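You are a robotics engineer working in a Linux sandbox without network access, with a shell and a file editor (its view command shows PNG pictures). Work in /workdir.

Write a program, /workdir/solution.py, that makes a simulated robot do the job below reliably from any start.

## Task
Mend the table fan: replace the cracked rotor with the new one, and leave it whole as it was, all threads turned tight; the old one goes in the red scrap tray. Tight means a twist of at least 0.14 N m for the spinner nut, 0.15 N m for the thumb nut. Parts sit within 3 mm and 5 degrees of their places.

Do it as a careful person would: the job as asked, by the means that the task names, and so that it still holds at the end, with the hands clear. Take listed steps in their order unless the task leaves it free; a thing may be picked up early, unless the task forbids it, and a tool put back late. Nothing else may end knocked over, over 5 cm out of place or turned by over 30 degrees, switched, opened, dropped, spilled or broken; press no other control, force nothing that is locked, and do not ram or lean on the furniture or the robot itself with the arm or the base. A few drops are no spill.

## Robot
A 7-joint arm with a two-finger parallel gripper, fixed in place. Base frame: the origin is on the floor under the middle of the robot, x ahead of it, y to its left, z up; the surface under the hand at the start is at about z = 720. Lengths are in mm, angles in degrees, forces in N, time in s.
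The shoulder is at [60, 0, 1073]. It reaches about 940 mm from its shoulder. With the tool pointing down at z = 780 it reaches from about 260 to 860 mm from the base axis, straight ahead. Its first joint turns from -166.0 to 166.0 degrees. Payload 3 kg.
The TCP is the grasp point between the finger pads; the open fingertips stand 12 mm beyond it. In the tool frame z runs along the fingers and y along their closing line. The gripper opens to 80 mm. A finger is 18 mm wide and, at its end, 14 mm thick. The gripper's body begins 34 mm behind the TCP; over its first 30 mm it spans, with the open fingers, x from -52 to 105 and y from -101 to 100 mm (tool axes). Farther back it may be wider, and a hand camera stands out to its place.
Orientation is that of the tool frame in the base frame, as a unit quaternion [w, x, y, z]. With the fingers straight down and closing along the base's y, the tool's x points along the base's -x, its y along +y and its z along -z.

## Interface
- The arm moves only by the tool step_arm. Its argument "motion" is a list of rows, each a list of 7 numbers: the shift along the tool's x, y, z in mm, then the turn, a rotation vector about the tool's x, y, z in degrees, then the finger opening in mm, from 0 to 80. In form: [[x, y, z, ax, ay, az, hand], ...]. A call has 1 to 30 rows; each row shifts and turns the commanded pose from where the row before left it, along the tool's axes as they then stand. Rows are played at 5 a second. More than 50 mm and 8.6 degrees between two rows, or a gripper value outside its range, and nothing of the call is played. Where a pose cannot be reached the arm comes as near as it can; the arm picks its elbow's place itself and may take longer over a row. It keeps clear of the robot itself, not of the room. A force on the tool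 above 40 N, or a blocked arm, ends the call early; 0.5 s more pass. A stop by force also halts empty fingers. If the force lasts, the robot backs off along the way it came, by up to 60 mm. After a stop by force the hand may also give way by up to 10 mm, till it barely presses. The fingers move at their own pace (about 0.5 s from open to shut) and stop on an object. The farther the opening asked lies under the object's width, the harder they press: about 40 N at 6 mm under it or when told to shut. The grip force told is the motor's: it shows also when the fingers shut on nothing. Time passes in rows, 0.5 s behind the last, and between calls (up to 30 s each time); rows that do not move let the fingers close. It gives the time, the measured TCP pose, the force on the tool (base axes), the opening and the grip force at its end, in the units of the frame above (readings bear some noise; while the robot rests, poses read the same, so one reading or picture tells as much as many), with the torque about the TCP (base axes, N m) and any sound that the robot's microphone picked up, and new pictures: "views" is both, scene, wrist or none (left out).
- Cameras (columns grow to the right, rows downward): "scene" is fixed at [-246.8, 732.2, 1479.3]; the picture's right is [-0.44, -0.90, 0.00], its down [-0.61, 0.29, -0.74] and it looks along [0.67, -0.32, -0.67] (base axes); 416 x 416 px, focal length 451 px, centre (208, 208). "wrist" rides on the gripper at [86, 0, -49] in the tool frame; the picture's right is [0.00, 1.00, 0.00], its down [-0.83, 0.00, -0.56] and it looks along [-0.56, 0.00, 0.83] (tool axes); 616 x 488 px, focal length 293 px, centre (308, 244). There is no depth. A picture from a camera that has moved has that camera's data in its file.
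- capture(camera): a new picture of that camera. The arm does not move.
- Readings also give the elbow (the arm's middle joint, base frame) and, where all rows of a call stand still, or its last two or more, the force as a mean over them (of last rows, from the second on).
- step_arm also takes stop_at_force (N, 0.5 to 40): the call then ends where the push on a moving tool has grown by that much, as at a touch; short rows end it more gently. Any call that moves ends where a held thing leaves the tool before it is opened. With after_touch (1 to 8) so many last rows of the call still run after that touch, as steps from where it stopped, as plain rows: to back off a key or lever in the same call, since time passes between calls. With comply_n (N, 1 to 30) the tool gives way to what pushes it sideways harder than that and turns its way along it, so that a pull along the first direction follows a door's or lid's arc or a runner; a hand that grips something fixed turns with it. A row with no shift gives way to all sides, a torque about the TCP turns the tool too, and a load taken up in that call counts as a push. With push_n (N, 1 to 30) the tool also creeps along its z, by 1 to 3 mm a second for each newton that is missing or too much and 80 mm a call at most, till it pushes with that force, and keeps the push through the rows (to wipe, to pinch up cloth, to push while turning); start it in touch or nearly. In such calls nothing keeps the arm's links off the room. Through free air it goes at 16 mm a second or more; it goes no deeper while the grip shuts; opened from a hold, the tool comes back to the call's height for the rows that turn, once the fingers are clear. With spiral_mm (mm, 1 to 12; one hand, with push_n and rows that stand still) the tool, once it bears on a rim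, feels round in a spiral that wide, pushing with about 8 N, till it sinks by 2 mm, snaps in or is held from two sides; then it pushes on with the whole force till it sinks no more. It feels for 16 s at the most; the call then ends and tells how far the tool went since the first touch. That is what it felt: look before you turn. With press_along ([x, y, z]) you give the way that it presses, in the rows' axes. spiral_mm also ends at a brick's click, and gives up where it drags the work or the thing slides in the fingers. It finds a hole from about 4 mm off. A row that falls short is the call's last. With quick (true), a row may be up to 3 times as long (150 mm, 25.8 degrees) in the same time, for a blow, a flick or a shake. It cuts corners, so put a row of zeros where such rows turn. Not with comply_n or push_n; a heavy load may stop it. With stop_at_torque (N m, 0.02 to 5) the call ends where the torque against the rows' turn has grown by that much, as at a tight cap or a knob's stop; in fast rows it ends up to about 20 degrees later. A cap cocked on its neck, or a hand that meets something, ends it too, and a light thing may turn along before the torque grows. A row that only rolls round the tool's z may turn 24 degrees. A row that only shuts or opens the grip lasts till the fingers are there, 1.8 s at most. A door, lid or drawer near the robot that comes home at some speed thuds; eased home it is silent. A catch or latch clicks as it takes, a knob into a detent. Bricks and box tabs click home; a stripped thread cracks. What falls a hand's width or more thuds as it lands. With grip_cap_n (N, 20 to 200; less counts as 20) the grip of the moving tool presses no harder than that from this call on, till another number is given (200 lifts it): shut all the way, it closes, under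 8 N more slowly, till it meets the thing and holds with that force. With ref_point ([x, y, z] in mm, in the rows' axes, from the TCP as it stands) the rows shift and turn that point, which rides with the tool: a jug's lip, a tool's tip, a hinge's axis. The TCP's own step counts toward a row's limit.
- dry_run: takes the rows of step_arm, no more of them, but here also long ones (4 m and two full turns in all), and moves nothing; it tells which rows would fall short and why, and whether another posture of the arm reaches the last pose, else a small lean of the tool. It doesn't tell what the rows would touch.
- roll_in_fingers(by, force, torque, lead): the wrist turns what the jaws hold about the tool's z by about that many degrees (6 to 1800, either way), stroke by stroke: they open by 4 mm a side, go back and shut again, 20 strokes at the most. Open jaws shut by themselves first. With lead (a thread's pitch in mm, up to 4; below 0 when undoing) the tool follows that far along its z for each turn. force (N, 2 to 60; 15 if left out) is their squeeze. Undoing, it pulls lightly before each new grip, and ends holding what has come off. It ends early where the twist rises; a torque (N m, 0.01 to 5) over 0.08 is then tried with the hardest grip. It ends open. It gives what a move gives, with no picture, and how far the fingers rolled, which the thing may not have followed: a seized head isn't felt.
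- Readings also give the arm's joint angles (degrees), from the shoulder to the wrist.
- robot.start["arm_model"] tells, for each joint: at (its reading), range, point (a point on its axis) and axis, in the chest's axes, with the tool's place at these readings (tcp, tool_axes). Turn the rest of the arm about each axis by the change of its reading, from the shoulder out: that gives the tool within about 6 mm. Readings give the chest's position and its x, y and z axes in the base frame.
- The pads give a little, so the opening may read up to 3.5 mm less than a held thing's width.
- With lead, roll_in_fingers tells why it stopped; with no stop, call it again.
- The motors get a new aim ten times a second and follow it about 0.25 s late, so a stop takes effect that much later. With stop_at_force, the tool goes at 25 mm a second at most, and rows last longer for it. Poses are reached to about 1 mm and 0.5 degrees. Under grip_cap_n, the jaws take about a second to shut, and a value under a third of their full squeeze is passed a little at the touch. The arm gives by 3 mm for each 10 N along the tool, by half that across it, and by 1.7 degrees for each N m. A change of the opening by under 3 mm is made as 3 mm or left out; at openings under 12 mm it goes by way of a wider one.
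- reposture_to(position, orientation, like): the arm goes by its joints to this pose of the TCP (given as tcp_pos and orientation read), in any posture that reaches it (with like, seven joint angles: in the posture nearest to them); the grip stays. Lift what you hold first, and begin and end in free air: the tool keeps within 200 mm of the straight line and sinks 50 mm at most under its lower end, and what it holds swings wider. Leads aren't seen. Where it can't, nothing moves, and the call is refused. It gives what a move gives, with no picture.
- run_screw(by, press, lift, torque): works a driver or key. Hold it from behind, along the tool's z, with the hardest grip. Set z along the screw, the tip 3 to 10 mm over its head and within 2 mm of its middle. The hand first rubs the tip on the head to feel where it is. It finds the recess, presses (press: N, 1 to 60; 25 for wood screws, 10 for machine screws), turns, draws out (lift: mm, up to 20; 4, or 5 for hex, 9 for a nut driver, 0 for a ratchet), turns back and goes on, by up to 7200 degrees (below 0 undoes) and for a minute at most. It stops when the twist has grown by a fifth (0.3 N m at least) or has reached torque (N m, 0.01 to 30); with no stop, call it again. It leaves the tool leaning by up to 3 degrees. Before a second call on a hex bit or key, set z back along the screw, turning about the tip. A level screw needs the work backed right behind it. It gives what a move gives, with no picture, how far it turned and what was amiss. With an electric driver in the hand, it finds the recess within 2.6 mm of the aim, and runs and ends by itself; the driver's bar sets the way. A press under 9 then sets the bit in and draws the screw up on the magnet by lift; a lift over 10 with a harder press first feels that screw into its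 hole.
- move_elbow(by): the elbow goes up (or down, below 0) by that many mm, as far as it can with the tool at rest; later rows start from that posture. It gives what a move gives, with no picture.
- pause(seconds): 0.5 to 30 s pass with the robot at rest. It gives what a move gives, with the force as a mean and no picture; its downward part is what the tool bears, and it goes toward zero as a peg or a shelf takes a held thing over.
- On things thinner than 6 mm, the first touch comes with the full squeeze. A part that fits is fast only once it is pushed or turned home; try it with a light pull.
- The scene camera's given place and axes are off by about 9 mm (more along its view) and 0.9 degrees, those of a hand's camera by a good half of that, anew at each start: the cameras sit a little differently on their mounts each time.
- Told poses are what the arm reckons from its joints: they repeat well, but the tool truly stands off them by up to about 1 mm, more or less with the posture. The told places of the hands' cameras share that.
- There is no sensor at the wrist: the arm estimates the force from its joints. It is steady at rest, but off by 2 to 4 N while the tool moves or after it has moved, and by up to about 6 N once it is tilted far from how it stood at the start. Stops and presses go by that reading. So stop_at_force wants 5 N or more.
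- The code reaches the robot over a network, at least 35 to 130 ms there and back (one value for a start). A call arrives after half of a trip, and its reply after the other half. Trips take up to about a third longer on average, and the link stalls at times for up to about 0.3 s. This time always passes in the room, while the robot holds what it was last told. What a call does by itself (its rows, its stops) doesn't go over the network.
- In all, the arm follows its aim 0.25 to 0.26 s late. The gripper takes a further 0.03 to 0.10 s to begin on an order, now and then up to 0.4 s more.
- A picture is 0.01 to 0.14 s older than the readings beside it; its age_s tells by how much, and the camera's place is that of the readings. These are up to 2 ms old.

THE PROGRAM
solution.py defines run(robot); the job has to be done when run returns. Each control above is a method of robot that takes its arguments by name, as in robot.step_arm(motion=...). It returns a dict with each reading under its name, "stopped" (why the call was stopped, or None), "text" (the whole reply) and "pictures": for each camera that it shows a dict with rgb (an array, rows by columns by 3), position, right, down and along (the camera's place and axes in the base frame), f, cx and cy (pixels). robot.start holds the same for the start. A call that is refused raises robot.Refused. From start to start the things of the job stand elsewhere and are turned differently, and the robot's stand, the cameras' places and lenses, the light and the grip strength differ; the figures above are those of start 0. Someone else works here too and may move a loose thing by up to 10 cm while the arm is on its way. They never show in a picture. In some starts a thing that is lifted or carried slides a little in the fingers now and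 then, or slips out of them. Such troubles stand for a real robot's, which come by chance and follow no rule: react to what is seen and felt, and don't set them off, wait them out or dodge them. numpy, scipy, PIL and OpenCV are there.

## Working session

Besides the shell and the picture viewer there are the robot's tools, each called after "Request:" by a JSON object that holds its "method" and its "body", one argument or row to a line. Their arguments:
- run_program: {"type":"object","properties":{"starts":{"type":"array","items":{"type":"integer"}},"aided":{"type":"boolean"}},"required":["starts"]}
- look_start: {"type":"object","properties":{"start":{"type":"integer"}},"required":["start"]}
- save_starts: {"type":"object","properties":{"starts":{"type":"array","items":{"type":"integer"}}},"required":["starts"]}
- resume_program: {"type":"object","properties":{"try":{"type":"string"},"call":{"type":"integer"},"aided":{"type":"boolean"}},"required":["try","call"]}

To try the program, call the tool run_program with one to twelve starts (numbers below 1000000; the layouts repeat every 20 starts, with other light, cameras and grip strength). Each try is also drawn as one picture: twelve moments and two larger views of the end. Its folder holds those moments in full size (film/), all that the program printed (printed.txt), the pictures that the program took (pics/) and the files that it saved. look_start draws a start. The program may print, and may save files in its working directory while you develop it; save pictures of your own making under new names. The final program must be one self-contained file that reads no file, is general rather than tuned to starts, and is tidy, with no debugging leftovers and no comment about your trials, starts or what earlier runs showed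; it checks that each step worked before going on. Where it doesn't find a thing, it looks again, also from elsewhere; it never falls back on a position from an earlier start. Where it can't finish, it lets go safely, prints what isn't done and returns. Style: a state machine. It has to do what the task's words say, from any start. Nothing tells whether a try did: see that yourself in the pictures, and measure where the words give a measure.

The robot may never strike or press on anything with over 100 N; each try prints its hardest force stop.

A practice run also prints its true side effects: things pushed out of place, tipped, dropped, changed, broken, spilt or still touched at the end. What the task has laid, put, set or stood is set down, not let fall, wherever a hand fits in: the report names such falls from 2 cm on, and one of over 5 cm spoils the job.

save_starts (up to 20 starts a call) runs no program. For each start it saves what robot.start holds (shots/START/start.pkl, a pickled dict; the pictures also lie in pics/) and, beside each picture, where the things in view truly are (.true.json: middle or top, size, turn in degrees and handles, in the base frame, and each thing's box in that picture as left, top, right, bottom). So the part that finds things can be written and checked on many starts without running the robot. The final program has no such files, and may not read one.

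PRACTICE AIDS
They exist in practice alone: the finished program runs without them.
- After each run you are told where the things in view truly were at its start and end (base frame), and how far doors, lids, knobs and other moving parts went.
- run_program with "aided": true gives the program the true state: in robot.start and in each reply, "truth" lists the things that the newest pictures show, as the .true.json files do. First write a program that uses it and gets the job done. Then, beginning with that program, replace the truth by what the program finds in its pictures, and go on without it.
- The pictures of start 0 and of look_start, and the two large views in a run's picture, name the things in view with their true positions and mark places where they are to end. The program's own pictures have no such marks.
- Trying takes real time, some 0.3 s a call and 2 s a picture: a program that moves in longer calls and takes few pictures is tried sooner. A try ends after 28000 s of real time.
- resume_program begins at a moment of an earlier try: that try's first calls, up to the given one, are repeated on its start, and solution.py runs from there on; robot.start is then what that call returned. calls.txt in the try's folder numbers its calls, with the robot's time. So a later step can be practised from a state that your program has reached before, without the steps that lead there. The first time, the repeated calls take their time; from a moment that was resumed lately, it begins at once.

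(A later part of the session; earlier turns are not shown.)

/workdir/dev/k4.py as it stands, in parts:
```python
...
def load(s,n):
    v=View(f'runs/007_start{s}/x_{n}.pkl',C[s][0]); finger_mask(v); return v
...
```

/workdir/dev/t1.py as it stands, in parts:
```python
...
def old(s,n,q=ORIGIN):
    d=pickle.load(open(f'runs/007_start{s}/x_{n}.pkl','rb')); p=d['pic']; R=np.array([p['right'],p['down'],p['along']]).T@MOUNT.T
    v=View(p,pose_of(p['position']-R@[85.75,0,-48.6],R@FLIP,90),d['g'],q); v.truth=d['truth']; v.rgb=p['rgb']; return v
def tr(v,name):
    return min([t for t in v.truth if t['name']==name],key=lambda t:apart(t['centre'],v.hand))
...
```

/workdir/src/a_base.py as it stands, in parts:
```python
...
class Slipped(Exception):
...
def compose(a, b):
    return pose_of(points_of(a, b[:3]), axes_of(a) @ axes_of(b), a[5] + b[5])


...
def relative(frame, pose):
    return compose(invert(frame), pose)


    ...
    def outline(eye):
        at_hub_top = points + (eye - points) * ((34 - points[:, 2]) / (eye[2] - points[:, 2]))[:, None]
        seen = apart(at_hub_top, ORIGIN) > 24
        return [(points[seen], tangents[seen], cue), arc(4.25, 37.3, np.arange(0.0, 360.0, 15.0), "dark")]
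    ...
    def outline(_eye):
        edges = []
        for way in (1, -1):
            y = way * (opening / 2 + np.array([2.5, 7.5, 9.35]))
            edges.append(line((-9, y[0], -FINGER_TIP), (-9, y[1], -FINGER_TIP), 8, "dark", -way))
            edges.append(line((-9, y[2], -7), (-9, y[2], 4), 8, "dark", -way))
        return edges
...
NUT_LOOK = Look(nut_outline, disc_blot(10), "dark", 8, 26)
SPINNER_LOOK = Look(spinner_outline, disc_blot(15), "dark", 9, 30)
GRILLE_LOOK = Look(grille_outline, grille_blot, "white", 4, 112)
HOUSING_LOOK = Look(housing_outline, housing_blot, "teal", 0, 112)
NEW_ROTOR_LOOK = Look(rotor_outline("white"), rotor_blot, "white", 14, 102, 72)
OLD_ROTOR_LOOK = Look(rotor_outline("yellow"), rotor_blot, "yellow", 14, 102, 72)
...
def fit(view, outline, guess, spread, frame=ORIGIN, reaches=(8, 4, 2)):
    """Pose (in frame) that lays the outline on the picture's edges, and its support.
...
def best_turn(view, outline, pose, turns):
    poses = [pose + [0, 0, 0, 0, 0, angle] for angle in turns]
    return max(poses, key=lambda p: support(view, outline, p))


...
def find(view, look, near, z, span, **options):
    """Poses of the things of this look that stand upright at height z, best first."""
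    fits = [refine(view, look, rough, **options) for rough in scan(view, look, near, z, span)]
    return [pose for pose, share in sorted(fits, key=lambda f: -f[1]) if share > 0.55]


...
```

```bash
cd /workdir && cat runs/007_start7/printed.txt | cut -c1-230 | head -170
```

```text
grille [ 70.71067812 480.83261121] -5.58134854838147
[array([-56.56854249, 593.9696962 ]), array([516.18795027,   7.07106781]), array([-70.71067812, 664.68037432]), array([579.82756057,  28.28427125])]
down rt39 t16.2 p[196.5, 436.1, 881.0] F[-0.2, -0.9, 1.4] Tz0.0 w30.0 ff0.0 j-43  [197.0, 436.0, 867.0] y-45.0 t0
un0 rt100 t24.8 p[197.3, 435.7, 883.4] F[1.4, -1.0, 0.5] Tz0.0 w30.4 ff0.0 j-43  [197.0, 436.0, 868.0] y-128.0 t0
un1 rt160 t33.4 p[197.2, 436.0, 884.4] F[1.8, 0.1, 0.3] Tz0.01 w30.8 ff0.0 j-42  [197.0, 436.0, 868.0] y146.0 t0
un2 rt219 t42.2 p[196.7, 435.7, 884.9] F[0.3, -0.3, 2.6] Tz0.01 w30.4 ff0.1 j-42  [197.0, 436.0, 869.0] y54.0 t0
un3 rt267 t50.8 p[197.1, 436.2, 886.0] F[0.5, -1.2, 0.7] Tz0.04 w30.8 ff0.1 j-42  [197.0, 436.0, 870.0] y-38.0 t0
un4 rt313 t59.4 p[196.7, 436.5, 886.7] F[-1.3, -0.5, 0.9] Tz-0.24 w30.4 ff0.0 j-42  [197.0, 436.0, 871.0] y-132.0 t0
un5 rt359 t68.0 p[197.4, 436.1, 886.6] F[0.4, -0.6, 1.8] Tz0.08 w30.4 ff0.1 j-42  [197.0, 436.0, 871.0] y137.0 t0
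un6 rt403 t76.7 p[197.5, 435.9, 888.0] F[-1.5, -0.9, 0.0] Tz-0.05 w30.8 ff0.0 j-42  [196.0, 436.0, 872.0] y46.0 t0
un7 rt447 t85.2 p[196.9, 436.2, 888.8] F[-1.5, -2.5, -0.3] Tz0.0 w30.4 ff0.1 j-42  [196.0, 437.0, 873.0] y-45.0 t0
un8 rt489 t94.0 p[196.0, 436.2, 888.4] F[-0.1, -1.5, 1.7] Tz-0.04 w30.4 ff0.1 j-42  [196.0, 437.0, 873.0] y-131.0 t0
lift rt506 t97.1 p[195.7, 437.0, 899.8] F[-1.3, -0.2, 0.5] Tz0.08 w20.5 ff41.2 j-43  [196.0, 436.0, 887.0] y-131.0 t0
STOP stopped in row 1: the force on the tool changed by as much as was asked; the commanded pose now lies on the row's line, as far along as the tool got
set nut0 rt537 t103.7 p[-56.2, 594.2, 740.3] F[-0.5, -0.5, -0.3] Tz0.08 w20.5 ff41.3 j59 stopped in row 1: the force on the tool changed by as much as was asked; the commanded pose now lies on the row's line, as far along as the t
down rt560 t112.7 p[336.8, 297.0, 880.3] F[-1.1, -2.2, 0.0] Tz-0.07 w29.6 ff0.1 j-11  [337.0, 298.0, 867.0] y-45.0 t0
un0 rt608 t120.9 p[335.9, 297.1, 883.1] F[-0.2, -0.1, 1.5] Tz0.12 w29.6 ff0.0 j-11  [337.0, 298.0, 868.0] y-158.0 t0
un1 rt656 t129.0 p[336.6, 298.4, 883.9] F[0.1, 0.2, 1.0] Tz-0.09 w29.6 ff0.0 j-12  [336.0, 298.0, 868.0] y99.0 t0
un2 rt699 t137.2 p[336.5, 298.1, 885.3] F[1.0, -0.4, 0.5] Tz0.11 w29.6 ff0.2 j-11  [336.0, 297.0, 869.0] y2.0 t0
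un3 rt736 t145.7 p[337.0, 297.7, 885.7] F[-0.2, 1.5, 0.9] Tz0.0 w30.4 ff0.1 j-12  [336.0, 297.0, 870.0] y-107.0 t0
un4 rt766 t153.7 p[336.4, 296.8, 886.8] F[2.3, 0.2, 0.9] Tz0.25 w29.6 ff0.0 j-12  [336.0, 297.0, 870.0] y147.0 t0
un5 rt798 t162.0 p[336.1, 296.6, 886.6] F[-1.3, 0.9, 2.2] Tz0.12 w29.6 ff0.1 j-12  [336.0, 297.0, 871.0] y45.0 t0
un6 rt829 t170.0 p[336.2, 297.2, 888.1] F[-1.9, -0.3, -0.3] Tz-0.07 w29.6 ff0.0 j-12  [336.0, 297.0, 872.0] y-79.0 t0
un7 rt867 t178.2 p[336.0, 297.2, 888.0] F[0.1, 1.0, 2.3] Tz0.08 w30.4 ff0.1 j-12  [336.0, 297.0, 873.0] y168.0 t0
un8 rt905 t186.8 p[335.8, 297.0, 888.4] F[0.4, -0.7, 1.7] Tz0.18 w30.4 ff0.1 j-12  [336.0, 297.0, 873.0] y83.0 t0
lift rt919 t190.0 p[335.3, 295.8, 899.3] F[-0.7, -1.4, 1.6] Tz-0.01 w20.5 ff41.3 j-14  [336.0, 297.0, 888.0] y82.0 t0
STOP stopped in row 1: the force on the tool changed by as much as was asked; the commanded pose now lies on the row's line, as far along as the tool got
set nut1 rt951 t197.9 p[515.2, 6.1, 739.0] F[-1.8, 0.2, 0.7] Tz0.09 w20.5 ff40.9 j-64 stopped in row 1: the force on the tool changed by as much as was asked; the commanded pose now lies on the row's line, as far along as the tool
down rt972 t206.9 p[383.6, 487.7, 880.9] F[0.4, -1.3, 0.3] Tz0.07 w29.6 ff0.1 j68  [385.0, 488.0, 867.0] y-44.0 t0
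un0 rt1016 t215.6 p[385.0, 488.5, 882.9] F[-0.8, -0.3, 1.1] Tz0.05 w29.6 ff0.1 j66  [385.0, 489.0, 868.0] y-132.0 t0
un1 rt1057 t224.2 p[385.2, 489.1, 883.8] F[0.6, -0.3, 1.0] Tz0.02 w30.4 ff0.1 j66  [385.0, 489.0, 868.0] y144.0 t0
un2 rt1099 t233.0 p[384.5, 488.8, 885.4] F[-0.6, 1.5, -0.3] Tz0.07 w30.0 ff0.1 j67  [385.0, 489.0, 869.0] y63.0 t0
un3 rt1131 t241.6 p[384.5, 488.5, 885.5] F[-0.5, 0.4, 0.9] Tz0.12 w30.4 ff0.1 j66  [385.0, 489.0, 870.0] y-25.0 t0
un4 rt1164 t250.3 p[384.8, 489.3, 886.3] F[-0.7, -0.2, 1.0] Tz-0.02 w30.4 ff0.1 j66  [385.0, 489.0, 871.0] y-117.0 t0
un5 rt1196 t258.9 p[384.9, 489.1, 887.8] F[-0.1, -0.4, 2.5] Tz0.02 w30.8 ff0.1 j66  [385.0, 489.0, 872.0] y155.0 t0
un6 rt1226 t267.5 p[386.0, 488.8, 887.8] F[1.9, 0.7, 0.5] Tz-0.08 w30.4 ff0.1 j66  [386.0, 489.0, 872.0] y66.0 t0
un7 rt1257 t276.1 p[384.9, 489.0, 888.5] F[0.3, -1.5, 0.7] Tz0.03 w30.8 ff0.0 j66  [385.0, 489.0, 873.0] y-28.0 t0
un8 rt1289 t284.6 p[385.2, 489.0, 888.7] F[-0.2, 2.3, 0.1] Tz-0.01 w30.8 ff0.0 j66  [385.0, 489.0, 873.0] y-115.0 t0
lift rt1302 t287.7 p[384.0, 488.5, 899.7] F[-2.0, 0.3, -1.4] Tz0.08 w20.5 ff41.2 j65  [385.0, 488.0, 888.0] y-114.0 t0
STOP stopped in row 1: the force on the tool changed by as much as was asked; the commanded pose now lies on the row's line, as far along as the tool got
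set nut2 rt1330 t294.8 p[-73.1, 662.7, 739.8] F[0.2, -0.1, 3.7] Tz0.05 w20.5 ff40.7 j59 stopped in row 1: the force on the tool changed by as much as was asked; the commanded pose now lies on the row's line, as far along as the to
knob rt1363 t307.1 p[305.3, 406.6, 891.6] F[-2.3, -1.0, 1.5] Tz-0.02 w41.8 ff40.9 j17  [314.0, 416.0, 875.0] y-44.0 t0
up rt1370 t308.7 p[305.1, 406.2, 910.5] F[-1.0, -1.5, 0.4] Tz0.1 w41.8 ff40.9 j15  [314.0, 416.0, 894.0] y-44.0 t0
STOP stopped in row 1: the force on the tool changed by as much as was asked; the commanded pose now lies on the row's line, as far along as the tool got
set grille rt1392 t314.9 p[70.1, 479.9, 756.4] F[0.6, 1.4, 2.4] Tz0.03 w41.8 ff41.2 j70 stopped in row 1: the force on the tool changed by as much as was asked; the commanded pose now lies on the row's line, as far along as the to
spin rt1422 t327.2 p[305.6, 406.0, 866.3] F[-0.6, 0.2, 0.2] Tz-0.07 w41.8 ff0.1 j-26  [306.0, 407.0, 856.0] y-44.0 t0
grip rt1426 t328.2 p[306.6, 406.3, 866.6] F[2.6, -0.2, 0.7] Tz0.0 w30.4 ff40.7 j-26  
try ccw rt1434 t330.0 p[306.9, 406.4, 866.7] F[2.0, 0.1, 0.3] Tz0.04 w30.4 ff41.0 j-49  [307.0, 407.0, 856.0] y-21.0 t0
 rt1434 t330.0 p[306.9, 406.4, 866.7] F[2.0, 0.1, 0.3] Tz0.04 w30.4 ff41.0 j-49  [311.0, 409.0, 827.0] y-45.0 t0
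try ccw rt1444 t332.2 p[307.3, 406.6, 866.6] F[6.8, 2.5, 2.6] Tz0.01 w30.4 ff41.3 j-95  [306.0, 407.0, 856.0] y27.0 t0
sp0 rt1480 t345.4 p[305.4, 406.5, 868.4] F[-1.5, 1.3, 0.9] Tz0.05 w41.4 ff0.0 j111  [306.0, 407.0, 857.0] y-103.0 t0
sp1 rt1495 t350.8 p[305.7, 407.9, 869.4] F[1.6, 0.7, 0.1] Tz0.12 w40.7 ff0.0 j112  [307.0, 407.0, 858.0] y128.0 t0
sp2 rt1511 t356.2 p[305.8, 407.1, 870.3] F[0.3, -1.6, 1.1] Tz0.11 w41.4 ff0.0 j112  [307.0, 407.0, 859.0] y0.0 t0
sp3 rt1527 t361.4 p[306.1, 406.9, 871.0] F[0.1, 0.0, -0.7] Tz0.01 w40.7 ff0.1 j112  [306.0, 407.0, 859.0] y-131.0 t0
sp4 rt1543 t366.8 p[306.3, 406.8, 871.8] F[-1.7, -1.8, 2.7] Tz0.13 w40.7 ff0.0 j111  [306.0, 407.0, 860.0] y100.0 t0
sp5 rt1563 t372.0 p[306.2, 406.8, 873.3] F[2.3, -0.7, 0.5] Tz0.0 w41.4 ff0.1 j111  [306.0, 407.0, 861.0] y-30.0 t0
sp6 rt1578 t377.2 p[305.9, 406.9, 873.1] F[0.6, 0.2, -0.4] Tz0.09 w40.7 ff0.0 j111  [306.0, 407.0, 862.0] y-163.0 t0
sp7 rt1598 t382.6 p[305.5, 407.0, 874.3] F[-1.2, -0.4, 2.2] Tz0.15 w41.4 ff0.0 j111  [306.0, 407.0, 863.0] y75.0 t0
sp8 rt1619 t388.0 p[305.8, 407.1, 874.5] F[-0.6, 1.1, 0.9] Tz0.12 w40.7 ff0.0 j112  [306.0, 407.0, 863.0] y-48.0 t0
sp9 rt1654 t393.4 p[306.9, 407.5, 876.5] F[-0.7, 0.0, 0.3] Tz-0.11 w41.4 ff0.0 j111  [307.0, 407.0, 863.0] y-173.0 t0
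sp10 rt1684 t398.8 p[306.0, 406.4, 876.3] F[1.5, 0.6, 0.9] Tz-0.01 w40.7 ff0.1 j111  [306.0, 407.0, 863.0] y62.0 t0
sp11 rt1713 t404.2 p[305.7, 406.7, 876.3] F[-0.5, -0.6, 1.4] Tz0.0 w41.4 ff0.0 j112  [307.0, 407.0, 863.0] y-60.0 t0
lift rt1745 t410.6 p[305.3, 407.3, 896.0] F[-0.4, 1.1, 2.0] Tz0.03 w30.8 ff40.8 j-8  [305.0, 407.0, 883.0] y-61.0 t0
STOP stopped in row 1: the force on the tool changed by as much as was asked; the commanded pose now lies on the row's line, as far along as the tool got
set spinner rt1791 t419.2 p[579.7, 27.8, 742.0] F[2.5, -0.4, 0.5] Tz0.01 w30.8 ff40.9 j-64 stopped in row 1: the force on the tool changed by as much as was asked; the commanded pose now lies on the row's line, as far along as the
old rt1837 t431.9 p[306.2, 407.6, 846.3] F[1.8, 2.0, 0.5] Tz0.01 w42.6 ff41.0 j-3  [310.0, 408.0, 827.0] y-45.0 t0
oldup rt1854 t435.2 p[305.4, 407.5, 909.5] F[-1.4, -1.0, 0.4] Tz-0.01 w42.6 ff41.0 j-9  [309.0, 408.0, 890.0] y-45.0 t0
STOP stopped in row 1: the force on the tool changed by as much as was asked; the commanded pose now lies on the row's line, as far along as the tool got
set old rt1883 t441.7 p[494.1, 199.3, 762.1] F[0.4, 0.6, 1.5] Tz0.08 w42.6 ff40.9 j8 stopped in row 1: the force on the tool changed by as much as was asked; the commanded pose now lies on the row's line, as far along as the tool 
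new rt1934 t466.5 p[58.3, 690.8, 760.8] F[0.6, 0.0, 1.1] Tz0.05 w42.6 ff40.9 j14  [57.0, 686.0, 739.0] y-170.0 t0
touch new rt1960 t474.0 p[306.1, 406.9, 892.9] F[-0.6, 1.4, 1.2] Tz0.18 w42.6 ff41.2 j-9  
STOP stopped in row 2: the force on the tool changed by as much as was asked; the commanded pose now lies on the row's line, as far along as the tool got
down rt1969 t476.9 p[306.3, 407.6, 848.7] F[0.5, -1.1, 1.5] Tz0.14 w42.6 ff40.6 j-5 stopped in row 2: the force on the tool changed by as much as was asked; the commanded pose now lies on the row's line, as far along as the tool g
on rt1976 t478.9 p[306.4, 406.0, 885.0] F[0.7, 0.3, 0.2] Tz-0.12 w55.9 ff0.0 j-8  [303.0, 404.0, 827.0] y170.0 t0
got rt2002 t490.8 p[578.1, 27.4, 739.3] F[0.6, 0.0, 0.6] Tz-0.09 w30.8 ff41.1 j-63  [578.0, 28.0, 730.0] y-71.0 t0
STOP stopped in row 4: the force on the tool changed by as much as was asked; the commanded pose now lies on the row's line, as far along as the tool got
touch spinner rt2037 t500.3 p[306.1, 407.1, 873.4] F[-0.7, 0.4, 1.1] Tz-0.02 w30.8 ff41.1 j-128 stopped in row 4: the force on the tool changed by as much as was asked; the commanded pose now lies on the row's line, as far along a
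in0 rt2068 t508.0 p[306.1, 406.8, 873.9] F[-0.5, 0.9, -1.0] Tz-0.01 w40.7 ff0.1 j-127  [306.0, 407.0, 863.0] y-179.0 t0
in1 rt2085 t513.4 p[305.8, 406.2, 872.2] F[-1.3, 0.6, 1.6] Tz-0.07 w41.4 ff0.1 j-127  [306.0, 407.0, 862.0] y-54.0 t0
in2 rt2114 t521.6 p[306.4, 406.6, 872.3] F[-1.9, 1.8, 1.8] Tz0.08 w41.4 ff0.0 j-128  [306.0, 407.0, 861.0] y72.0 t0
in3 rt2132 t527.0 p[305.7, 407.1, 871.1] F[1.7, 0.8, 0.5] Tz0.03 w40.7 ff0.0 j-126  [306.0, 407.0, 860.0] y-162.0 t0
in4 rt2151 t532.9 p[306.2, 407.5, 871.0] F[-1.3, -1.0, -0.8] Tz0.02 w40.7 ff0.0 j-127  [306.0, 407.0, 859.0] y-33.0 t0
in5 rt2171 t539.1 p[306.1, 407.3, 870.1] F[-0.1, -2.0, 0.1] Tz-0.05 w40.7 ff0.0 j-128  [306.0, 407.0, 859.0] y97.0 t0
in6 rt2190 t544.9 p[306.1, 407.1, 868.7] F[0.1, -0.7, -1.5] Tz0.01 w40.7 ff0.0 j-127  [306.0, 407.0, 858.0] y-140.0 t0
in7 rt2213 t551.9 p[306.4, 407.0, 867.9] F[0.3, -0.7, -0.2] Tz0.08 w40.7 ff0.1 j-128  [306.0, 407.0, 857.0] y-18.0 t0
in8 rt2228 t557.1 p[305.8, 406.7, 866.7] F[-0.6, -0.2, 2.8] Tz-0.04 w41.4 ff0.0 j-126  [306.0, 407.0, 856.0] y112.0 t0
in9 rt2235 t558.9 p[305.9, 407.1, 866.8] F[1.0, 2.7, 0.8] Tz-0.12 w30.8 ff33.8 j-68 stopped in row 5: the torque grew by the amount asked; the commanded pose is now the measured one [306.0, 407.0, 856.0] y74.0 t0
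more rt2239 t559.9 p[305.9, 407.1, 866.8] F[0.7, 1.2, 0.4] Tz0.16 w30.8 ff33.6 j-62  [306.0, 407.0, 856.0] y68.0 t0
 rt2239 t559.9 p[305.9, 407.1, 866.8] F[0.7, 1.2, 0.4] Tz0.16 w30.8 ff33.6 j-62  [303.0, 404.0, 827.0] y170.0 t0
more rt2243 t560.9 p[305.9, 407.1, 866.8] F[-1.1, -0.8, 0.9] Tz0.32 w30.8 ff33.5 j-56  [306.0, 407.0, 856.0] y62.0 t0
 rt2243 t560.9 p[305.9, 407.1, 866.8] F[-1.1, -0.8, 0.9] Tz0.32 w30.8 ff33.5 j-56  [303.0, 404.0, 827.0] y170.0 t0
more rt2246 t561.9 p[305.9, 407.1, 866.8] F[-1.5, -1.4, 1.2] Tz0.38 w30.8 ff33.5 j-51  [306.0, 407.0, 856.0] y57.0 t0
 rt2246 t561.9 p[305.9, 407.1, 866.8] F[-1.5, -1.4, 1.2] Tz0.38 w30.8 ff33.5 j-51  [303.0, 404.0, 827.0] y170.0 t0
more rt2251 t562.9 p[305.9, 407.2, 866.8] F[-0.8, -0.5, 0.9] Tz0.26 w30.8 ff33.3 j-45  [306.0, 407.0, 856.0] y57.0 t0
 rt2251 t562.9 p[305.9, 407.2, 866.8] F[-0.8, -0.5, 0.9] Tz0.26 w30.8 ff33.3 j-45  [303.0, 404.0, 827.0] y170.0 t0
more rt2257 t564.4 p[306.1, 407.3, 866.9] F[-0.6, -0.6, 2.3] Tz0.3 w30.4 ff40.0 j-39  [306.0, 407.0, 856.0] y57.0 t0
 rt2257 t564.4 p[306.1, 407.3, 866.9] F[-0.6, -0.6, 2.3] Tz0.3 w30.4 ff40.0 j-39  [303.0, 404.0, 827.0] y170.0 t0
{'name': 'front grille', 'centre': [79.0, 489.0, 740.0], 'size': [219.0, 227.0, 40.0], 'yaw': -44.0, 'tilt': 0, 'foot_top_z': [720.0, 760.0], 'handles': [[71.0, 481.0, 752.0]]}
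got rt2285 t575.8 p[71.5, 481.5, 757.7] F[-1.1, 1.0, 1.3] Tz-0.01 w41.8 ff41.1 j62  [79.0, 489.0, 740.0] y-44.0 t0
STOP stopped in row 4: the force on the tool changed by as much as was asked; the commanded pose now lies on the row's line, as far along as the tool got
touch grille rt2319 t585.3 p[306.2, 407.4, 892.4] F[-1.1, -0.3, 1.5] Tz-0.06 w41.8 ff40.6 j16 stopped in row 4: the force on the tool changed by as much as was asked; the commanded pose now lies on the row's line, as far along as 
 rt2320 t585.3 p[306.2, 407.4, 892.4] F[-1.1, -0.3, 1.5] Tz-0.06 w41.8 ff40.6 j16 stopped in row 4: the force on the tool changed by as much as was asked; the commanded pose now lies on the row's line, as far along as the tool got
 rt2327 t587.5 p[306.0, 406.8, 940.1] F[0.0, -0.8, 0.3] Tz0.08 w59.7 ff0.0 j14  [313.0, 415.0, 875.0] y-44.0 t0
got rt2347 t596.5 p[-56.8, 593.5, 735.9] F[-0.2, 0.2, 2.1] Tz-0.06 w0.0 ff31.6 j62  [-34.0, 646.0, 728.0] y174.0 t0
touch nut0 rt2374 t606.3 p[195.1, 434.3, 880.2] F[-0.7, -2.0, 6.6] Tz0.02 w0.0 ff31.6 j-136  
 rt2376 t606.3 p[195.1, 434.3, 880.2] F[-0.7, -2.0, 6.6] Tz0.02 w0.0 ff31.6 j-136  [-34.0, 646.0, 728.0] y174.0 t0
Traceback (most recent call last):
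  File "solution.py", line 157, in run
    strokes(x, p, max(881.5, t['foot_top_z'][1]+5.5), 96, 3, 15, 30, 1, push=var%2*.7, stop_at_torque=.25); x.say(f'in{k}', 'thumb nut'); p = .5*p + .5*nutxy(x, p)
    ~~~~~~~^^^^^^^^^^^^^^^^^^^^^^^^^^^^^^^^^^^^^^^^^^^^^^^^^^^^^^^^^^^^^^^^^^^^^^^^^^^^^^^^^^^^^^^^^^^^^^^
  File "solution.py", line 70, in strokes
    return x.step(rows, **kw)
           ~~~~~~^^^^^^^^^^^^
  File "solution.py", line 18, in step
    o = s.take(s.r.step_arm(motion=[[float(v) for v in r] for r in rows], **kw))
               ~~~~~~~~~~~~^^^^^^^^^^^^^^^^^^^^^^^^^^^^^^^^^^^^^^^^^^^^^^^^^^^^
Refused: row 30 steps farther than a row can; nothing moved
```

```bash
cd /workdir && cat dev/t1.py dev/t2.py dev/mont.py && ls runs/007_start7 | head -120 | tr '\n' ' ' && ls shots/0 shots/0/* && python3 -c "
import pickle
s=pickle.load(open('shots/0/start.pkl','rb'))
print({k:(v if k not in ('pictures',) else {c:{kk:(vv if kk!='rgb' else vv.shape) for kk,vv in p.items()} for c,p in v.items()}) for k,v in s.items() if k!='text'})"
```

```text
import sys,pickle,time; sys.path.insert(0,'src'); sys.path.insert(0,'dev')
from a_base import *
from mont import mont
np.set_printoptions(suppress=True,linewidth=170,precision=2)
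MOUNT=np.array([[0,1,0],[-.8271,0,-.5621],[-.5621,0,.8271]]).T
def old(s,n,q=ORIGIN):
    d=pickle.load(open(f'runs/007_start{s}/x_{n}.pkl','rb')); p=d['pic']; R=np.array([p['right'],p['down'],p['along']]).T@MOUNT.T
    v=View(p,pose_of(p['position']-R@[85.75,0,-48.6],R@FLIP,90),d['g'],q); v.truth=d['truth']; v.rgb=p['rgb']; return v
def tr(v,name):
    return min([t for t in v.truth if t['name']==name],key=lambda t:apart(t['centre'],v.hand))
if __name__=='__main__':
  C={}
  for s in (7,13,1,9,14,17):
    V=[];P=[];q=ORIGIN;t=time.time()
    for n in ['cal0','cal1','cal2','cal3','pre0']:
        v=old(s,n,q); g=find(v,GRILLE_LOOK,fan if V else v.hand,855,40,loose=8,studs=seated_nuts_outline)[0]
        if V: g[5]=fan[5]+wrap(g[5]-fan[5],120)
        V.append(v); P.append(g); q,fan,e=calibrate(V,P); P=[fit(v,grille_outline,fan,(10,10,6,2,2,2),reaches=(4,2))[0] for v in V]
    print(s,q,fan,round(e,2),[round(p[5],1) for p in P],round(time.time()-t,1)); C[s]=q
  pickle.dump(C,open('tmp/cal3.pkl','wb'))
from t1 import *
C=pickle.load(open('tmp/cal3.pkl','rb'))
def T(s,n,look,name,z,span=150,**kw):
    try: v=old(s,n,C[s])
    except FileNotFoundError: return
    t=time.time(); R=scan(v,look,v.hand,z,span); F=[refine(v,look,r,**kw) for r in R]; dt=time.time()-t
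    try: x=tr(v,name); x=(x.get('handles',[x['centre']])[0][:2],x['yaw'])
    except Exception: x=None
    print(s,n,name,x,' | '.join(f'{p[[0,1,2,5]]} {q:.2f}' for p,q in F),f'{dt:.1f}s')
for s in (7,13):
    for n in ['put_nut0','put_nut1','put_nut2','put_spinner']: T(s,n,NUT_LOOK,'thumb nut',720)
    T(s,'put_spinner',SPINNER_LOOK,'spinner nut',720)
    for n in ['put_grille','gfetch0','gfetch1']: T(s,n,GRILLE_LOOK,'front grille',720)
    for n in ['new0','new1']: T(s,n,NEW_ROTOR_LOOK,'new rotor',720)
    T(s,'put_old',OLD_ROTOR_LOOK,'cracked rotor',724); T(s,'old0',OLD_ROTOR_LOOK,'cracked rotor',808,20)
    for n in ['put_old','over_old']: T(s,n,TRAY_LOOK,'red scrap tray',720)
    for n in ['open0','shaft2']: T(s,n,HOUSING_LOOK,'spinner nut',855)
import sys, cv2, numpy as np
def mont(ims, cols, out, scale=1):
    ims=[cv2.imread(i) if isinstance(i,str) else i for i in ims]
    h=max(i.shape[0] for i in ims); w=max(i.shape[1] for i in ims)
    ims=[cv2.copyMakeBorder(i,0,h-i.shape[0],0,w-i.shape[1],cv2.BORDER_CONSTANT) for i in ims]
    while len(ims)%cols: ims.append(np.zeros_like(ims[0]))
    m=np.vstack([np.hstack(ims[r:r+cols]) for r in range(0,len(ims),cols)])
    if scale!=1: m=cv2.resize(m,None,fx=scale,fy=scale,interpolation=cv2.INTER_CUBIC if scale>1 else cv2.INTER_AREA)
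    cv2.imwrite(out,m)
if __name__=='__main__':
    mont(sys.argv[3:],int(sys.argv[1]),'/workdir/tmp/m.png',float(sys.argv[2]))
calls.txt film film.png pics printed.txt solution.py x_above2_grille.pkl x_above2_grille.png x_above2_new.pkl x_above2_new.png x_above2_nut0.pkl x_above2_nut0.png x_above2_spinner.pkl x_above2_spinner.png x_above_grille.pkl x_above_grille.png x_above_new.pkl x_above_new.png x_above_nut0.pkl x_above_nut0.png x_above_spinner.pkl x_above_spinner.png x_cal0.pkl x_cal0.png x_cal1.pkl x_cal1.png x_cal2.pkl x_cal2.png x_cal3.pkl x_cal3.png x_fetch0_-56.pkl x_fetch0_-56.png x_fetch0_579.pkl x_fetch0_579.png x_fetch1_-57.pkl x_fetch1_-57.png x_fetch1_579.pkl x_fetch1_579.png x_gcarry.pkl x_gcarry.png x_gcarry2.pkl x_gcarry2.png x_gfetch0.pkl x_gfetch0.png x_gfetch1.pkl x_gfetch1.png x_gon.pkl x_gon.png x_gup.pkl x_gup.png x_knob.pkl x_knob.png x_knob0.pkl x_knob0.png x_lift0.pkl x_lift0.png x_lift1.pkl x_lift1.png x_lift2.pkl x_lift2.png x_new0.pkl x_new0.png x_new1.pkl x_new1.png x_new2.pkl x_new2.png x_newdown.pkl x_newdown.png x_newon.pkl x_newon.png x_nonuts.pkl x_nonuts.png x_off0.pkl x_off0.png x_off1.pkl x_off1.png x_off2.pkl x_off2.png x_old0.pkl x_old0.png x_old1.pkl x_old1.png x_old2.pkl x_old2.png x_old3.pkl x_old3.png x_open0.pkl x_open0.png x_open1.pkl x_open1.png x_open2.pkl x_open2.png x_over_grille.pkl x_over_grille.png x_over_nut0.pkl x_over_nut0.png x_over_nut1.pkl x_over_nut1.png x_over_nut2.pkl x_over_nut2.png x_over_old.pkl x_over_old.png x_over_spinner.pkl x_over_spinner.png x_pre0.pkl x_pre0.png x_pre1.pkl x_pre1.png x_pre2.pkl x_pre2.png x_put_grille.pkl x_put_grille.png x_put_nut0.pkl x_put_nut0.png x_put_nut1.pkl x_put_nut1.png x_put_nut2.pkl x_put_nut2.png x_put_old.pkl x_put_old.png shots/0/start.pkl

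shots/0:
pics
start.pkl

shots/0/pics:
000_scene.json
000_scene.png
000_scene.true.json
000_wrist.json
000_wrist.png
000_wrist.true.json
{'stopped': None, 'time_s': 0.0, 'tcp_pos': [359.2, 325.7, 1059.5], 'orientation': [0.0, 0.0, 1.0, 0.0], 'wrist_force': [-0.1, 0.0, 0.0], 'wrist_torque': [-0.01, -0.03, 0.0], 'gripper_width': 80.1, 'finger_force': 0.0, 'joint angles': [47.3, -17.3, 0.1, 139.2, 0.0, 58.2, 47.4], 'elbow': [50.0, -10.9, 1399.0], 'chest position': [0.0, 0.2, 1073.2], 'chest axes': [[1.0, 0.0, 0.0], [0.0, 1.0, 0.0], [0.0, 0.0, 1.0]], 'pictures': {'scene': {'position': array([-246.8,  732.2, 1479.3]), 'right': array([-0.4367, -0.8996,  0.    ]), 'down': array([-0.6057,  0.2941, -0.7393]), 'along': array([ 0.6651, -0.3229, -0.6733]), 'f': 450.7, 'cx': 208.0, 'cy': 208.0, 'age_s': 0.127, 'rgb': (416, 416, 3)}, 'wrist': {'position': array([ 273.5,  325.7, 1108.1]), 'right': array([-5.e-04,  1.e+00, -2.e-04]), 'down': array([8.273e-01, 6.000e-04, 5.617e-01]), 'along': array([ 5.617e-01,  2.000e-04, -8.273e-01]), 'f': 292.6, 'cx': 308.0, 'cy': 244.0, 'age_s': 0.105, 'rgb': (488, 616, 3)}}, 'arm_model': {'at': [47.3, -17.29, 0.14, 139.15, 0.03, 58.15, 47.39], 'range': [[-164.0, 164.0], [-99.0, 99.0], [-164.0, 164.0], [6.0, 174.0], [-164.0, 164.0], [-33.0, 179.0], [-209.0, 119.0]], 'point': [[60.0, 0.0, 0.0], [60.0, 0.0, 0.0], [-3.7, -69.0, 301.7], [49.6, -11.0, 326.2], [299.7, 261.2, 193.6], [299.7, 261.2, 193.6], [359.3, 326.0, 86.5]], 'axis': [[0.0, 0.0, 1.0], [-0.7349, 0.6782, 0.0], [-0.2015, -0.2184, 0.9548], [-0.7365, 0.6764, -0.0007], [0.5747, 0.6252, -0.528], [-0.7363, 0.6766, -0.0003], [0.0, -0.0005, -1.0]], 'slides': [False, False, False, False, False, False, False], 'tcp': [359.3, 325.9, -13.5], 'tool_axes': [[-1.0, -0.0005, 0.0], [-0.0005, 1.0, -0.0005],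 [0.0, -0.0005, -1.0]]}}
```

```bash
cd /workdir && python3 dev/mont.py 5 0.72 $(for s in 0 2 4 8 12 16 1 7 13 19; do echo shots/$s/pics/000_scene.png; done) && cp tmp/m.png tmp/m1.png && python3 dev/mont.py 3 0.8 runs/007_start7/x_{cal0,pre0,lift0,above2_spinner,gcarry2,above_new}.png
```

```text
(no output)
```

View /workdir/tmp/m1.png

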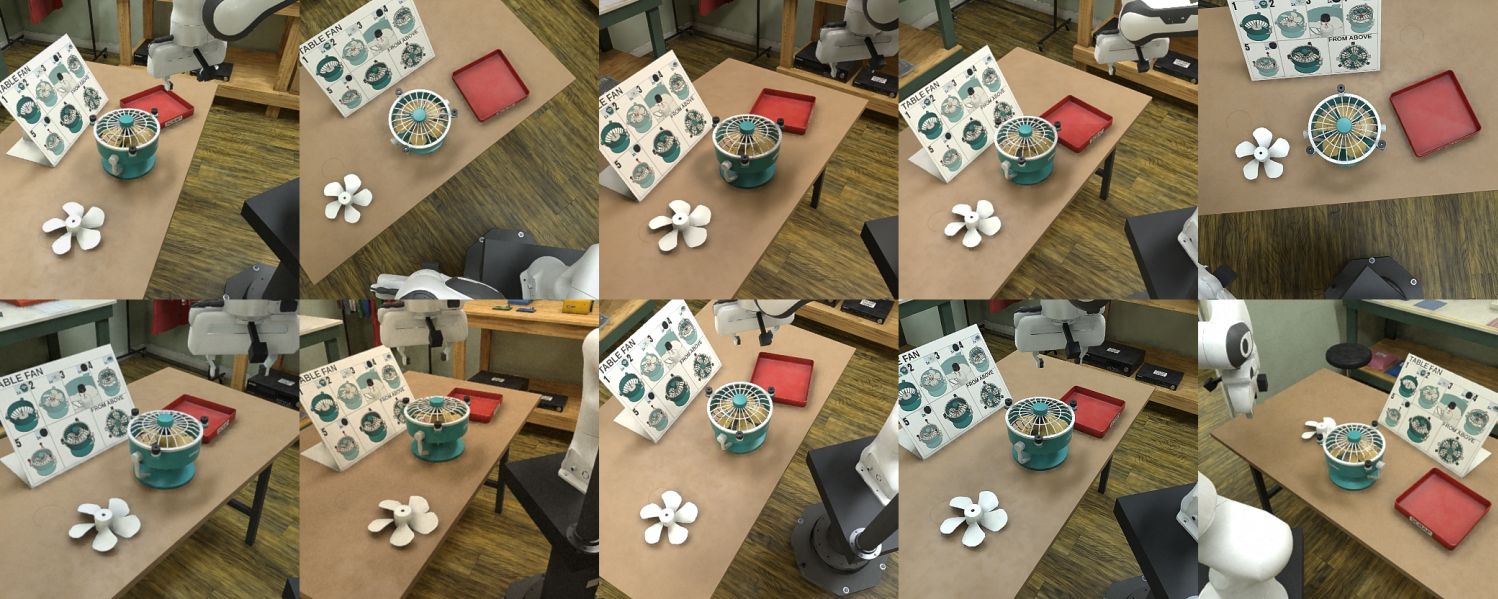

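View /workdir/tmp/m.png

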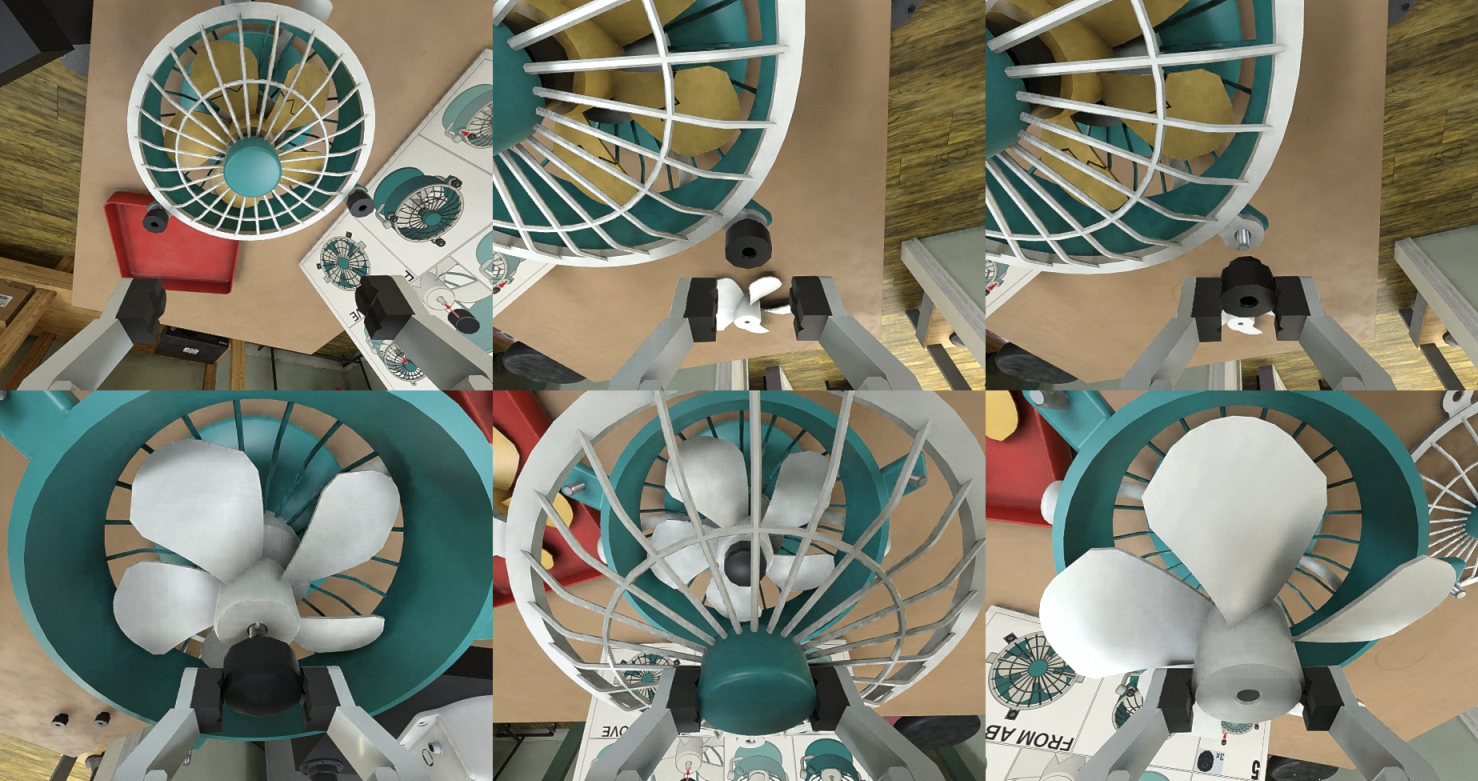

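```bash
cd /workdir && cat > dev/t3.py <<'EOF'
from t1 import *
C=pickle.load(open('tmp/cal3.pkl','rb'))
def H(s,n,look,depth,name):
    try: v=old(s,n,C[s])
    except FileNotFoundError: return
    t=time.time()
    g=np.array([0,0,-depth,0,0,0.])
    if look is GRILLE_LOOK:
        w=compose(v.hand,g)
        r,_=fit(v,grille_rim,g,(3,1,3,3,3,0),v.hand,(20,10,5))
        w=best_turn(v,grille_outline,compose(v.hand,r),np.arange(0,15,1.))
        p,q=fit(v,grille_outline,relative(v.hand,w),(3,1,3,3,3,2),v.hand,(6,4,2))
    elif look.period:
        w=best_turn(v,lambda e:look.outline(e),compose(v.hand,g),np.arange(0,72,1.))
        best=max((fit(v,look.outline,g+[0,0,0,0,0,a],(3,1,3,3,3,6),v.hand,(20,10,5,2)) for a in range(0,72,12)),key=lambda f:f[1])
        p,q=best
    else: p,q=fit(v,look.outline,g,(3,.3,3,.01,4,0),v.hand,(12,6,3,2))
    W=compose(v.hand,p)
    try: x=tr(v,name); x=(x.get('handles',[x['centre']])[0][:2],x['foot_top_z'][0],x['yaw'],x['tilt'])
    except Exception: x=None
    print(s,n,p,f'{q:.2f}',W[:3],x,f'{time.time()-t:.1f}')
    return v
def F(s,n,guess):
    try: v=old(s,n,C[s])
    except FileNotFoundError: return
    p,q=fit(v,housing_outline,guess,(3,3,.7,.25,.25,2),reaches=(6,3,2)); print(s,n,'housing',p,f'{q:.2f}')
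for s in (7,13):
    for n in ['lift0','lift1','lift2','over_nut0','over_nut1','over_nut2','above_nut0','above2_nut0','above_nut1','above_nut2']: H(s,n,NUT_LOOK,9.5 if 'above' not in n else 17,'thumb nut')
    for n in ['splift','over_spinner','above_spinner','above2_spinner']: H(s,n,SPINNER_LOOK,20,'spinner nut')
    for n in ['gup','over_grille','gcarry','gcarry2','above_grille','above2_grille']: H(s,n,GRILLE_LOOK,38,'front grille')
    for n in ['old3','over_old']: H(s,n,OLD_ROTOR_LOOK,39,'cracked rotor')
    for n in ['above_new','above2_new']: H(s,n,NEW_ROTOR_LOOK,39,'new rotor')
    v=old(s,'open0',C[s]); g=find(v,HOUSING_LOOK,v.hand,855,30)[0]; print(g)
    for n in ['open1','open2','spoff','splift','old0','old1','old2','old3','shaft0','shaft1','shaft2','shaft3','above_new','above2_new','touch_new','newon','above_spinner','above2_spinner','spon','gcarry2','above_grille','above2_grille','touch_grille']: F(s,n,g)
EOF
python3 dev/t3.py
```

```text
7 lift0 [-0.33  0.03 -9.5  -0.    0.22  0.  ] 0.07 [195.52 436.54 890.17] ([196.0, 436.0], 879.0, -131.0, 0) 0.1
7 lift1 [-0.07  0.07 -8.74 -0.   -1.66  0.  ] 0.26 [335.01 296.02 890.66] ([336.0, 297.0], 880.0, 82.0, 0) 0.1
7 lift2 [-1.37  0.19 -8.93 -0.   -2.54  0.  ] 0.36 [382.25 488.92 891.12] ([385.0, 488.0], 880.0, -114.0, 0) 0.1
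7 over_nut0 [ 0.21 -0.04 -8.42  0.   -3.05  0.  ] 0.24 [-57.26 593.97 741.67] ([-57.0, 593.0], 729.0, 172.0, 0) 0.1
7 over_nut1 [ 0.71  0.01 -8.02 -0.    0.75  0.  ] 0.02 [515.84   6.72 740.55] ([517.0, 8.0], 729.0, 85.0, 0) 0.1
7 over_nut2 [-0.1   0.   -9.69 -0.   -0.06  0.  ] 0.00 [-73.36 662.16 740.93] ([-72.0, 664.0], 730.0, -51.0, 1) 0.1
7 above_nut0 [  1.34  -0.15 -17.05   0.    -0.21   0.  ] 0.30 [194.11 433.87 886.41] ([-34.0, 646.0], 720.0, 174.0, 0) 0.1
7 above2_nut0 [  0.01  -0.2  -19.31   0.     0.02   0.  ] 0.45 [195.34 434.44 872.69] ([-34.0, 646.0], 720.0, 174.0, 0) 0.1
7 splift [ -3.92  -0.35 -17.08   0.    -9.12   0.  ] 0.80 [304.29 403.42 879.23] ([305.0, 407.0], 874.0, -61.0, 0) 0.1
7 over_spinner [ -1.25  -0.29 -21.97  -0.    -0.48   0.  ] 0.74 [578.22  26.5  731.34] ([579.0, 28.0], 731.0, -71.0, 0) 0.1
7 above_spinner [ -1.05  -0.28 -17.91   0.    -2.98   0.  ] 0.78 [306.73 406.96 877.66] ([305.0, 406.0], 876.0, 59.0, 0) 0.1
7 above2_spinner [  0.49  -0.14 -20.11   0.    -0.68   0.  ] 0.92 [305.38 406.79 863.23] ([305.0, 407.0], 864.0, 59.0, 0) 0.1
7 gup [  1.39  -0.19 -36.38  -0.18  -0.07   0.92] 0.79 [305.77 407.08 874.35] ([306.0, 407.0], 874.0, -44.0, 0) 0.1
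7 over_grille [  1.39  -0.16 -36.37  -0.18  -0.04   0.95] 0.83 [ 70.81 480.84 730.43] ([71.0, 481.0], 730.0, -44.0, 0) 0.2
7 gcarry [ -0.89  -0.14 -37.35  -0.11  -0.25   1.2 ] 0.57 [ 70.68 481.34 922.79] ([71.0, 481.0], 922.0, -44.0, 0) 0.2
7 gcarry2 [ -0.91  -0.16 -37.36  -0.12  -0.24   1.2 ] 0.68 [305.17 406.75 922.69] ([305.0, 407.0], 922.0, -44.0, 0) 0.2
7 above_grille [ -0.91  -0.18 -37.34  -0.11  -0.25   1.2 ] 0.75 [304.93 406.84 877.63] ([305.0, 407.0], 877.0, -44.0, 0) 0.1
7 above2_grille [ -0.82  -0.14 -37.34  -0.04  -0.33   1.19] 0.79 [305.06 406.49 865.83] ([305.0, 407.0], 865.0, -44.0, 0) 0.2
7 old3 [ -1.36   0.06 -38.36   0.34  -0.16  39.92] 0.95 [304.95 406.11 871.06] ([305.0, 407.0], 871.0, -45.0, 0) 0.8
7 over_old [ -1.37   0.05 -38.3    0.3   -0.18  39.93] 0.94 [492.37 198.92 734.37] ([493.0, 199.0], 733.0, -95.0, 0) 0.8
7 above_new [ -0.75  -0.41 -40.61  -0.46  -0.17  38.02] 0.95 [306.08 406.78 876.77] ([306.0, 407.0], 876.0, 169.0, 0) 0.8
7 above2_new [ -0.76  -0.42 -40.6   -0.46  -0.18  38.01] 0.97 [305.95 406.69 864.78] ([306.0, 407.0], 864.0, 169.0, 0) 0.8
[306.94 406.49 856.     0.01  -0.08  46.06]
7 open1 housing [307.06 406.68 855.47   0.    -0.1   45.93] 0.95
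7 open2 housing [306.57 406.38 855.28   0.03  -0.14  46.09] 0.90
7 spoff housing [306.32 406.46 855.21   0.01  -0.16  45.7 ] 1.00
7 splift housing [306.55 406.51 855.32  -0.    -0.15  45.91] 1.00
7 old0 housing [306.54 406.28 855.64  -0.02  -0.11  45.91] 0.98
7 old1 housing [306.16 406.32 855.28   0.02  -0.14  45.87] 0.99
7 old2 housing [305.19 406.6  855.7    0.02  -0.01  46.06] 0.40
7 old3 housing [306.21 406.59 855.31   0.02  -0.15  45.98] 0.51
7 shaft0 housing [306.35 406.78 855.95  -0.01  -0.07  45.95] 1.00
7 shaft1 housing [306.73 406.64 855.43  -0.    -0.09  45.89] 0.96
7 shaft2 housing [306.14 406.42 855.44   0.01  -0.12  46.01] 0.94
7 shaft3 housing [307.12 406.98 855.15   0.01  -0.07  45.87] 1.00
7 above_new housing [306.09 406.53 855.46   0.03  -0.15  46.04] 0.53
7 above2_new housing [306.02 406.44 855.5    0.02  -0.15  46.  ] 0.63
7 touch_new housing [306.22 406.6  855.29  -0.02  -0.18  45.93] 0.89
7 newon housing [306.03 406.43 855.19   0.    -0.13  45.9 ] 0.99
7 above_spinner housing [307.03 407.23 855.06   0.    -0.02  45.98] 1.00
7 above2_spinner housing [307.06 407.36 855.02   0.01  -0.07  45.96] 1.00
7 spon housing [306.41 406.5  855.28  -0.    -0.13  45.95] 0.91
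7 gcarry2 housing [306.   406.51 855.67  -0.    -0.09  46.  ] 0.66
7 above_grille housing [305.76 406.46 855.48  -0.    -0.13  45.99] 0.41
7 above2_grille housing [305.82 406.35 855.5    0.01  -0.1   45.89] 0.25
7 touch_grille housing [307.48 406.61 855.75  -0.    -0.09  44.85] 0.26
13 lift0 [-0.    0.03 -9.19 -0.    0.34  0.  ] 0.10 [303.8  403.08 891.02] ([304.0, 404.0], 880.0, -129.0, 0) 0.1
13 lift1 [-0.18  0.06 -8.43 -0.   -1.49  0.  ] 0.26 [442.48 259.34 892.07] ([443.0, 260.0], 880.0, -157.0, 0) 0.1
13 lift2 [-0.59  0.1  -9.83 -0.   -1.12  0.  ] 0.07 [491.86 451.18 891.13] ([493.0, 451.0], 880.0, -163.0, 0) 0.1
13 over_nut0 [ 0.   0.  -9.5  0.   0.   0. ] 0.00 [196.97 395.7  740.87] ([198.0, 396.0], 729.0, 174.0, 0) 0.0
13 over_nut1 [-0.  -0.  -9.5  0.   0.   0. ] 0.00 [205.19 459.63 804.33] ([206.0, 460.0], 794.0, -154.0, 0) 0.0
13 over_nut2 [ 1.02 -0.01 -7.7  -0.   -0.33  0.  ] 0.17 [141.2  453.39 742.97] ([141.0, 453.0], 730.0, -100.0, 0) 0.1
13 above_nut0 [ -2.1    0.1  -18.76  -0.    -0.15   0.  ] 0.73 [306.23 399.49 885.41] ([307.0, 400.0], 885.0, -34.0, 1) 0.0
13 above2_nut0 [ -2.02   0.07 -18.82  -0.     0.07   0.  ] 0.76 [306.17 399.44 873.05] ([307.0, 400.0], 873.0, -34.0, 1) 0.1
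13 above_nut1 [ -0.8    0.12 -15.82  -0.    -0.17   0.  ] 0.76 [445.47 258.4  887.44] ([446.0, 259.0], 887.0, -60.0, 0) 0.1
13 splift [ -0.67   0.12 -21.83  -0.     2.47   0.  ] 0.91 [413.38 368.7  873.33] ([414.0, 369.0], 874.0, -61.0, 0) 0.1
13 over_spinner [ -0.97   0.08 -21.22  -0.     0.61   0.  ] 0.87 [ 98.12 495.7  729.89] ([99.0, 497.0], 730.0, -72.0, 0) 0.0
13 above_spinner [ -1.28   0.11 -19.72  -0.     0.8    0.  ] 0.88 [414.89 369.53 876.05] ([415.0, 370.0], 877.0, 58.0, 0) 0.0
13 above2_spinner [ -1.26   0.14 -19.84  -0.     0.77   0.  ] 0.88 [414.86 369.5  863.86] ([415.0, 370.0], 865.0, 58.0, 0) 0.1
13 gup [ -0.7    0.14 -38.2   -0.05   0.18   1.07] 0.84 [413.39 370.02 874.09] ([414.0, 370.0], 874.0, -44.0, 0) 0.1
13 over_grille [ -0.75   0.18 -42.17   0.05   0.23   4.46] 0.89 [-13.92 678.38 726.12] ([-14.0, 679.0], 726.0, -40.0, 0) 0.1
13 gcarry [  2.19   0.16 -37.03   0.12  -0.04   4.18] 0.60 [-14.36 678.21 921.63] ([-14.0, 679.0], 922.0, -40.0, 0) 0.1
13 gcarry2 [  2.19   0.14 -37.01   0.13  -0.05   4.19] 0.71 [415.74 371.85 923.38] ([416.0, 372.0], 923.0, -40.0, 0) 0.1
13 above_grille [  2.19   0.16 -37.02   0.11  -0.04   4.23] 0.74 [415.74 370.77 878.22] ([416.0, 371.0], 878.0, -44.0, 0) 0.1
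13 above2_grille [  2.23   0.29 -36.84   0.38  -0.24   4.38] 0.75 [414.97 370.79 867.06] ([416.0, 371.0], 867.0, -44.0, 0) 0.1
13 old3 [ -1.     0.17 -39.58   0.03   0.14  39.32] 0.90 [413.34 369.8  870.78] ([414.0, 370.0], 871.0, -45.0, 0) 0.5
13 over_old [ -1.07   0.21 -39.37   0.05   0.07  39.4 ] 0.94 [575.5  159.54 734.36] ([577.0, 159.0], 734.0, -95.0, 0) 0.7
13 above_new [  0.04   0.25 -39.3    0.21   0.2   13.37] 0.92 [413.86 368.06 877.81] ([415.0, 368.0], 878.0, -71.0, 0) 0.5
13 above2_new [  0.05   0.23 -39.31   0.23   0.18  13.38] 0.93 [413.77 368.25 865.9 ] ([415.0, 368.0], 866.0, -71.0, 0) 0.8
[413.42 368.99 855.15  -0.08   0.07  46.08]
13 open1 housing [413.95 369.1  854.77  -0.16   0.04  46.01] 1.00
13 open2 housing [413.92 368.91 854.69  -0.17   0.1   46.06] 0.99
13 spoff housing [413.48 368.74 854.58  -0.17   0.08  46.04] 0.98
13 splift housing [413.69 369.26 854.73  -0.16   0.07  46.11] 1.00
13 old0 housing [413.5  369.   855.06  -0.16   0.13  46.16] 1.00
13 old1 housing [413.56 369.21 854.74  -0.18   0.11  46.1 ] 1.00
13 old2 housing [413.65 369.02 854.58  -0.1    0.1   46.08] 0.78
13 old3 housing [413.68 369.23 854.91  -0.13   0.05  46.11] 0.62
13 shaft0 housing [413.14 368.98 855.14  -0.15   0.14  46.12] 1.00
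13 shaft1 housing [414.01 368.82 854.89  -0.13   0.03  46.07] 1.00
13 shaft2 housing [413.6  369.21 854.66  -0.16   0.09  46.07] 0.95
13 shaft3 housing [414.14 369.4  854.61  -0.17   0.03  46.08] 1.00
13 above_new housing [413.44 368.86 854.89  -0.11   0.03  46.11] 0.61
13 above2_new housing [413.5  369.09 854.84  -0.13   0.07  46.08] 0.66
13 touch_new housing [413.58 369.1  854.71  -0.16   0.1   46.08] 0.91
13 newon housing [413.61 368.98 854.62  -0.18   0.1   46.05] 1.00
13 above_spinner housing [414.04 369.29 854.58  -0.1    0.02  46.1 ] 1.00
13 above2_spinner housing [414.13 369.24 854.57  -0.11   0.02  46.1 ] 1.00
13 spon housing [413.22 369.35 854.78  -0.11   0.12  46.19] 0.96
13 gcarry2 housing [413.21 369.27 855.31  -0.13   0.08  46.19] 0.53
13 above_grille housing [413.19 369.19 854.75  -0.1    0.08  46.15] 0.31
13 above2_grille housing [413.17 369.35 854.68  -0.08   0.09  46.15] 0.24
13 touch_grille housing [413.24 369.35 854.64  -0.08   0.1   46.14] 0.25
```

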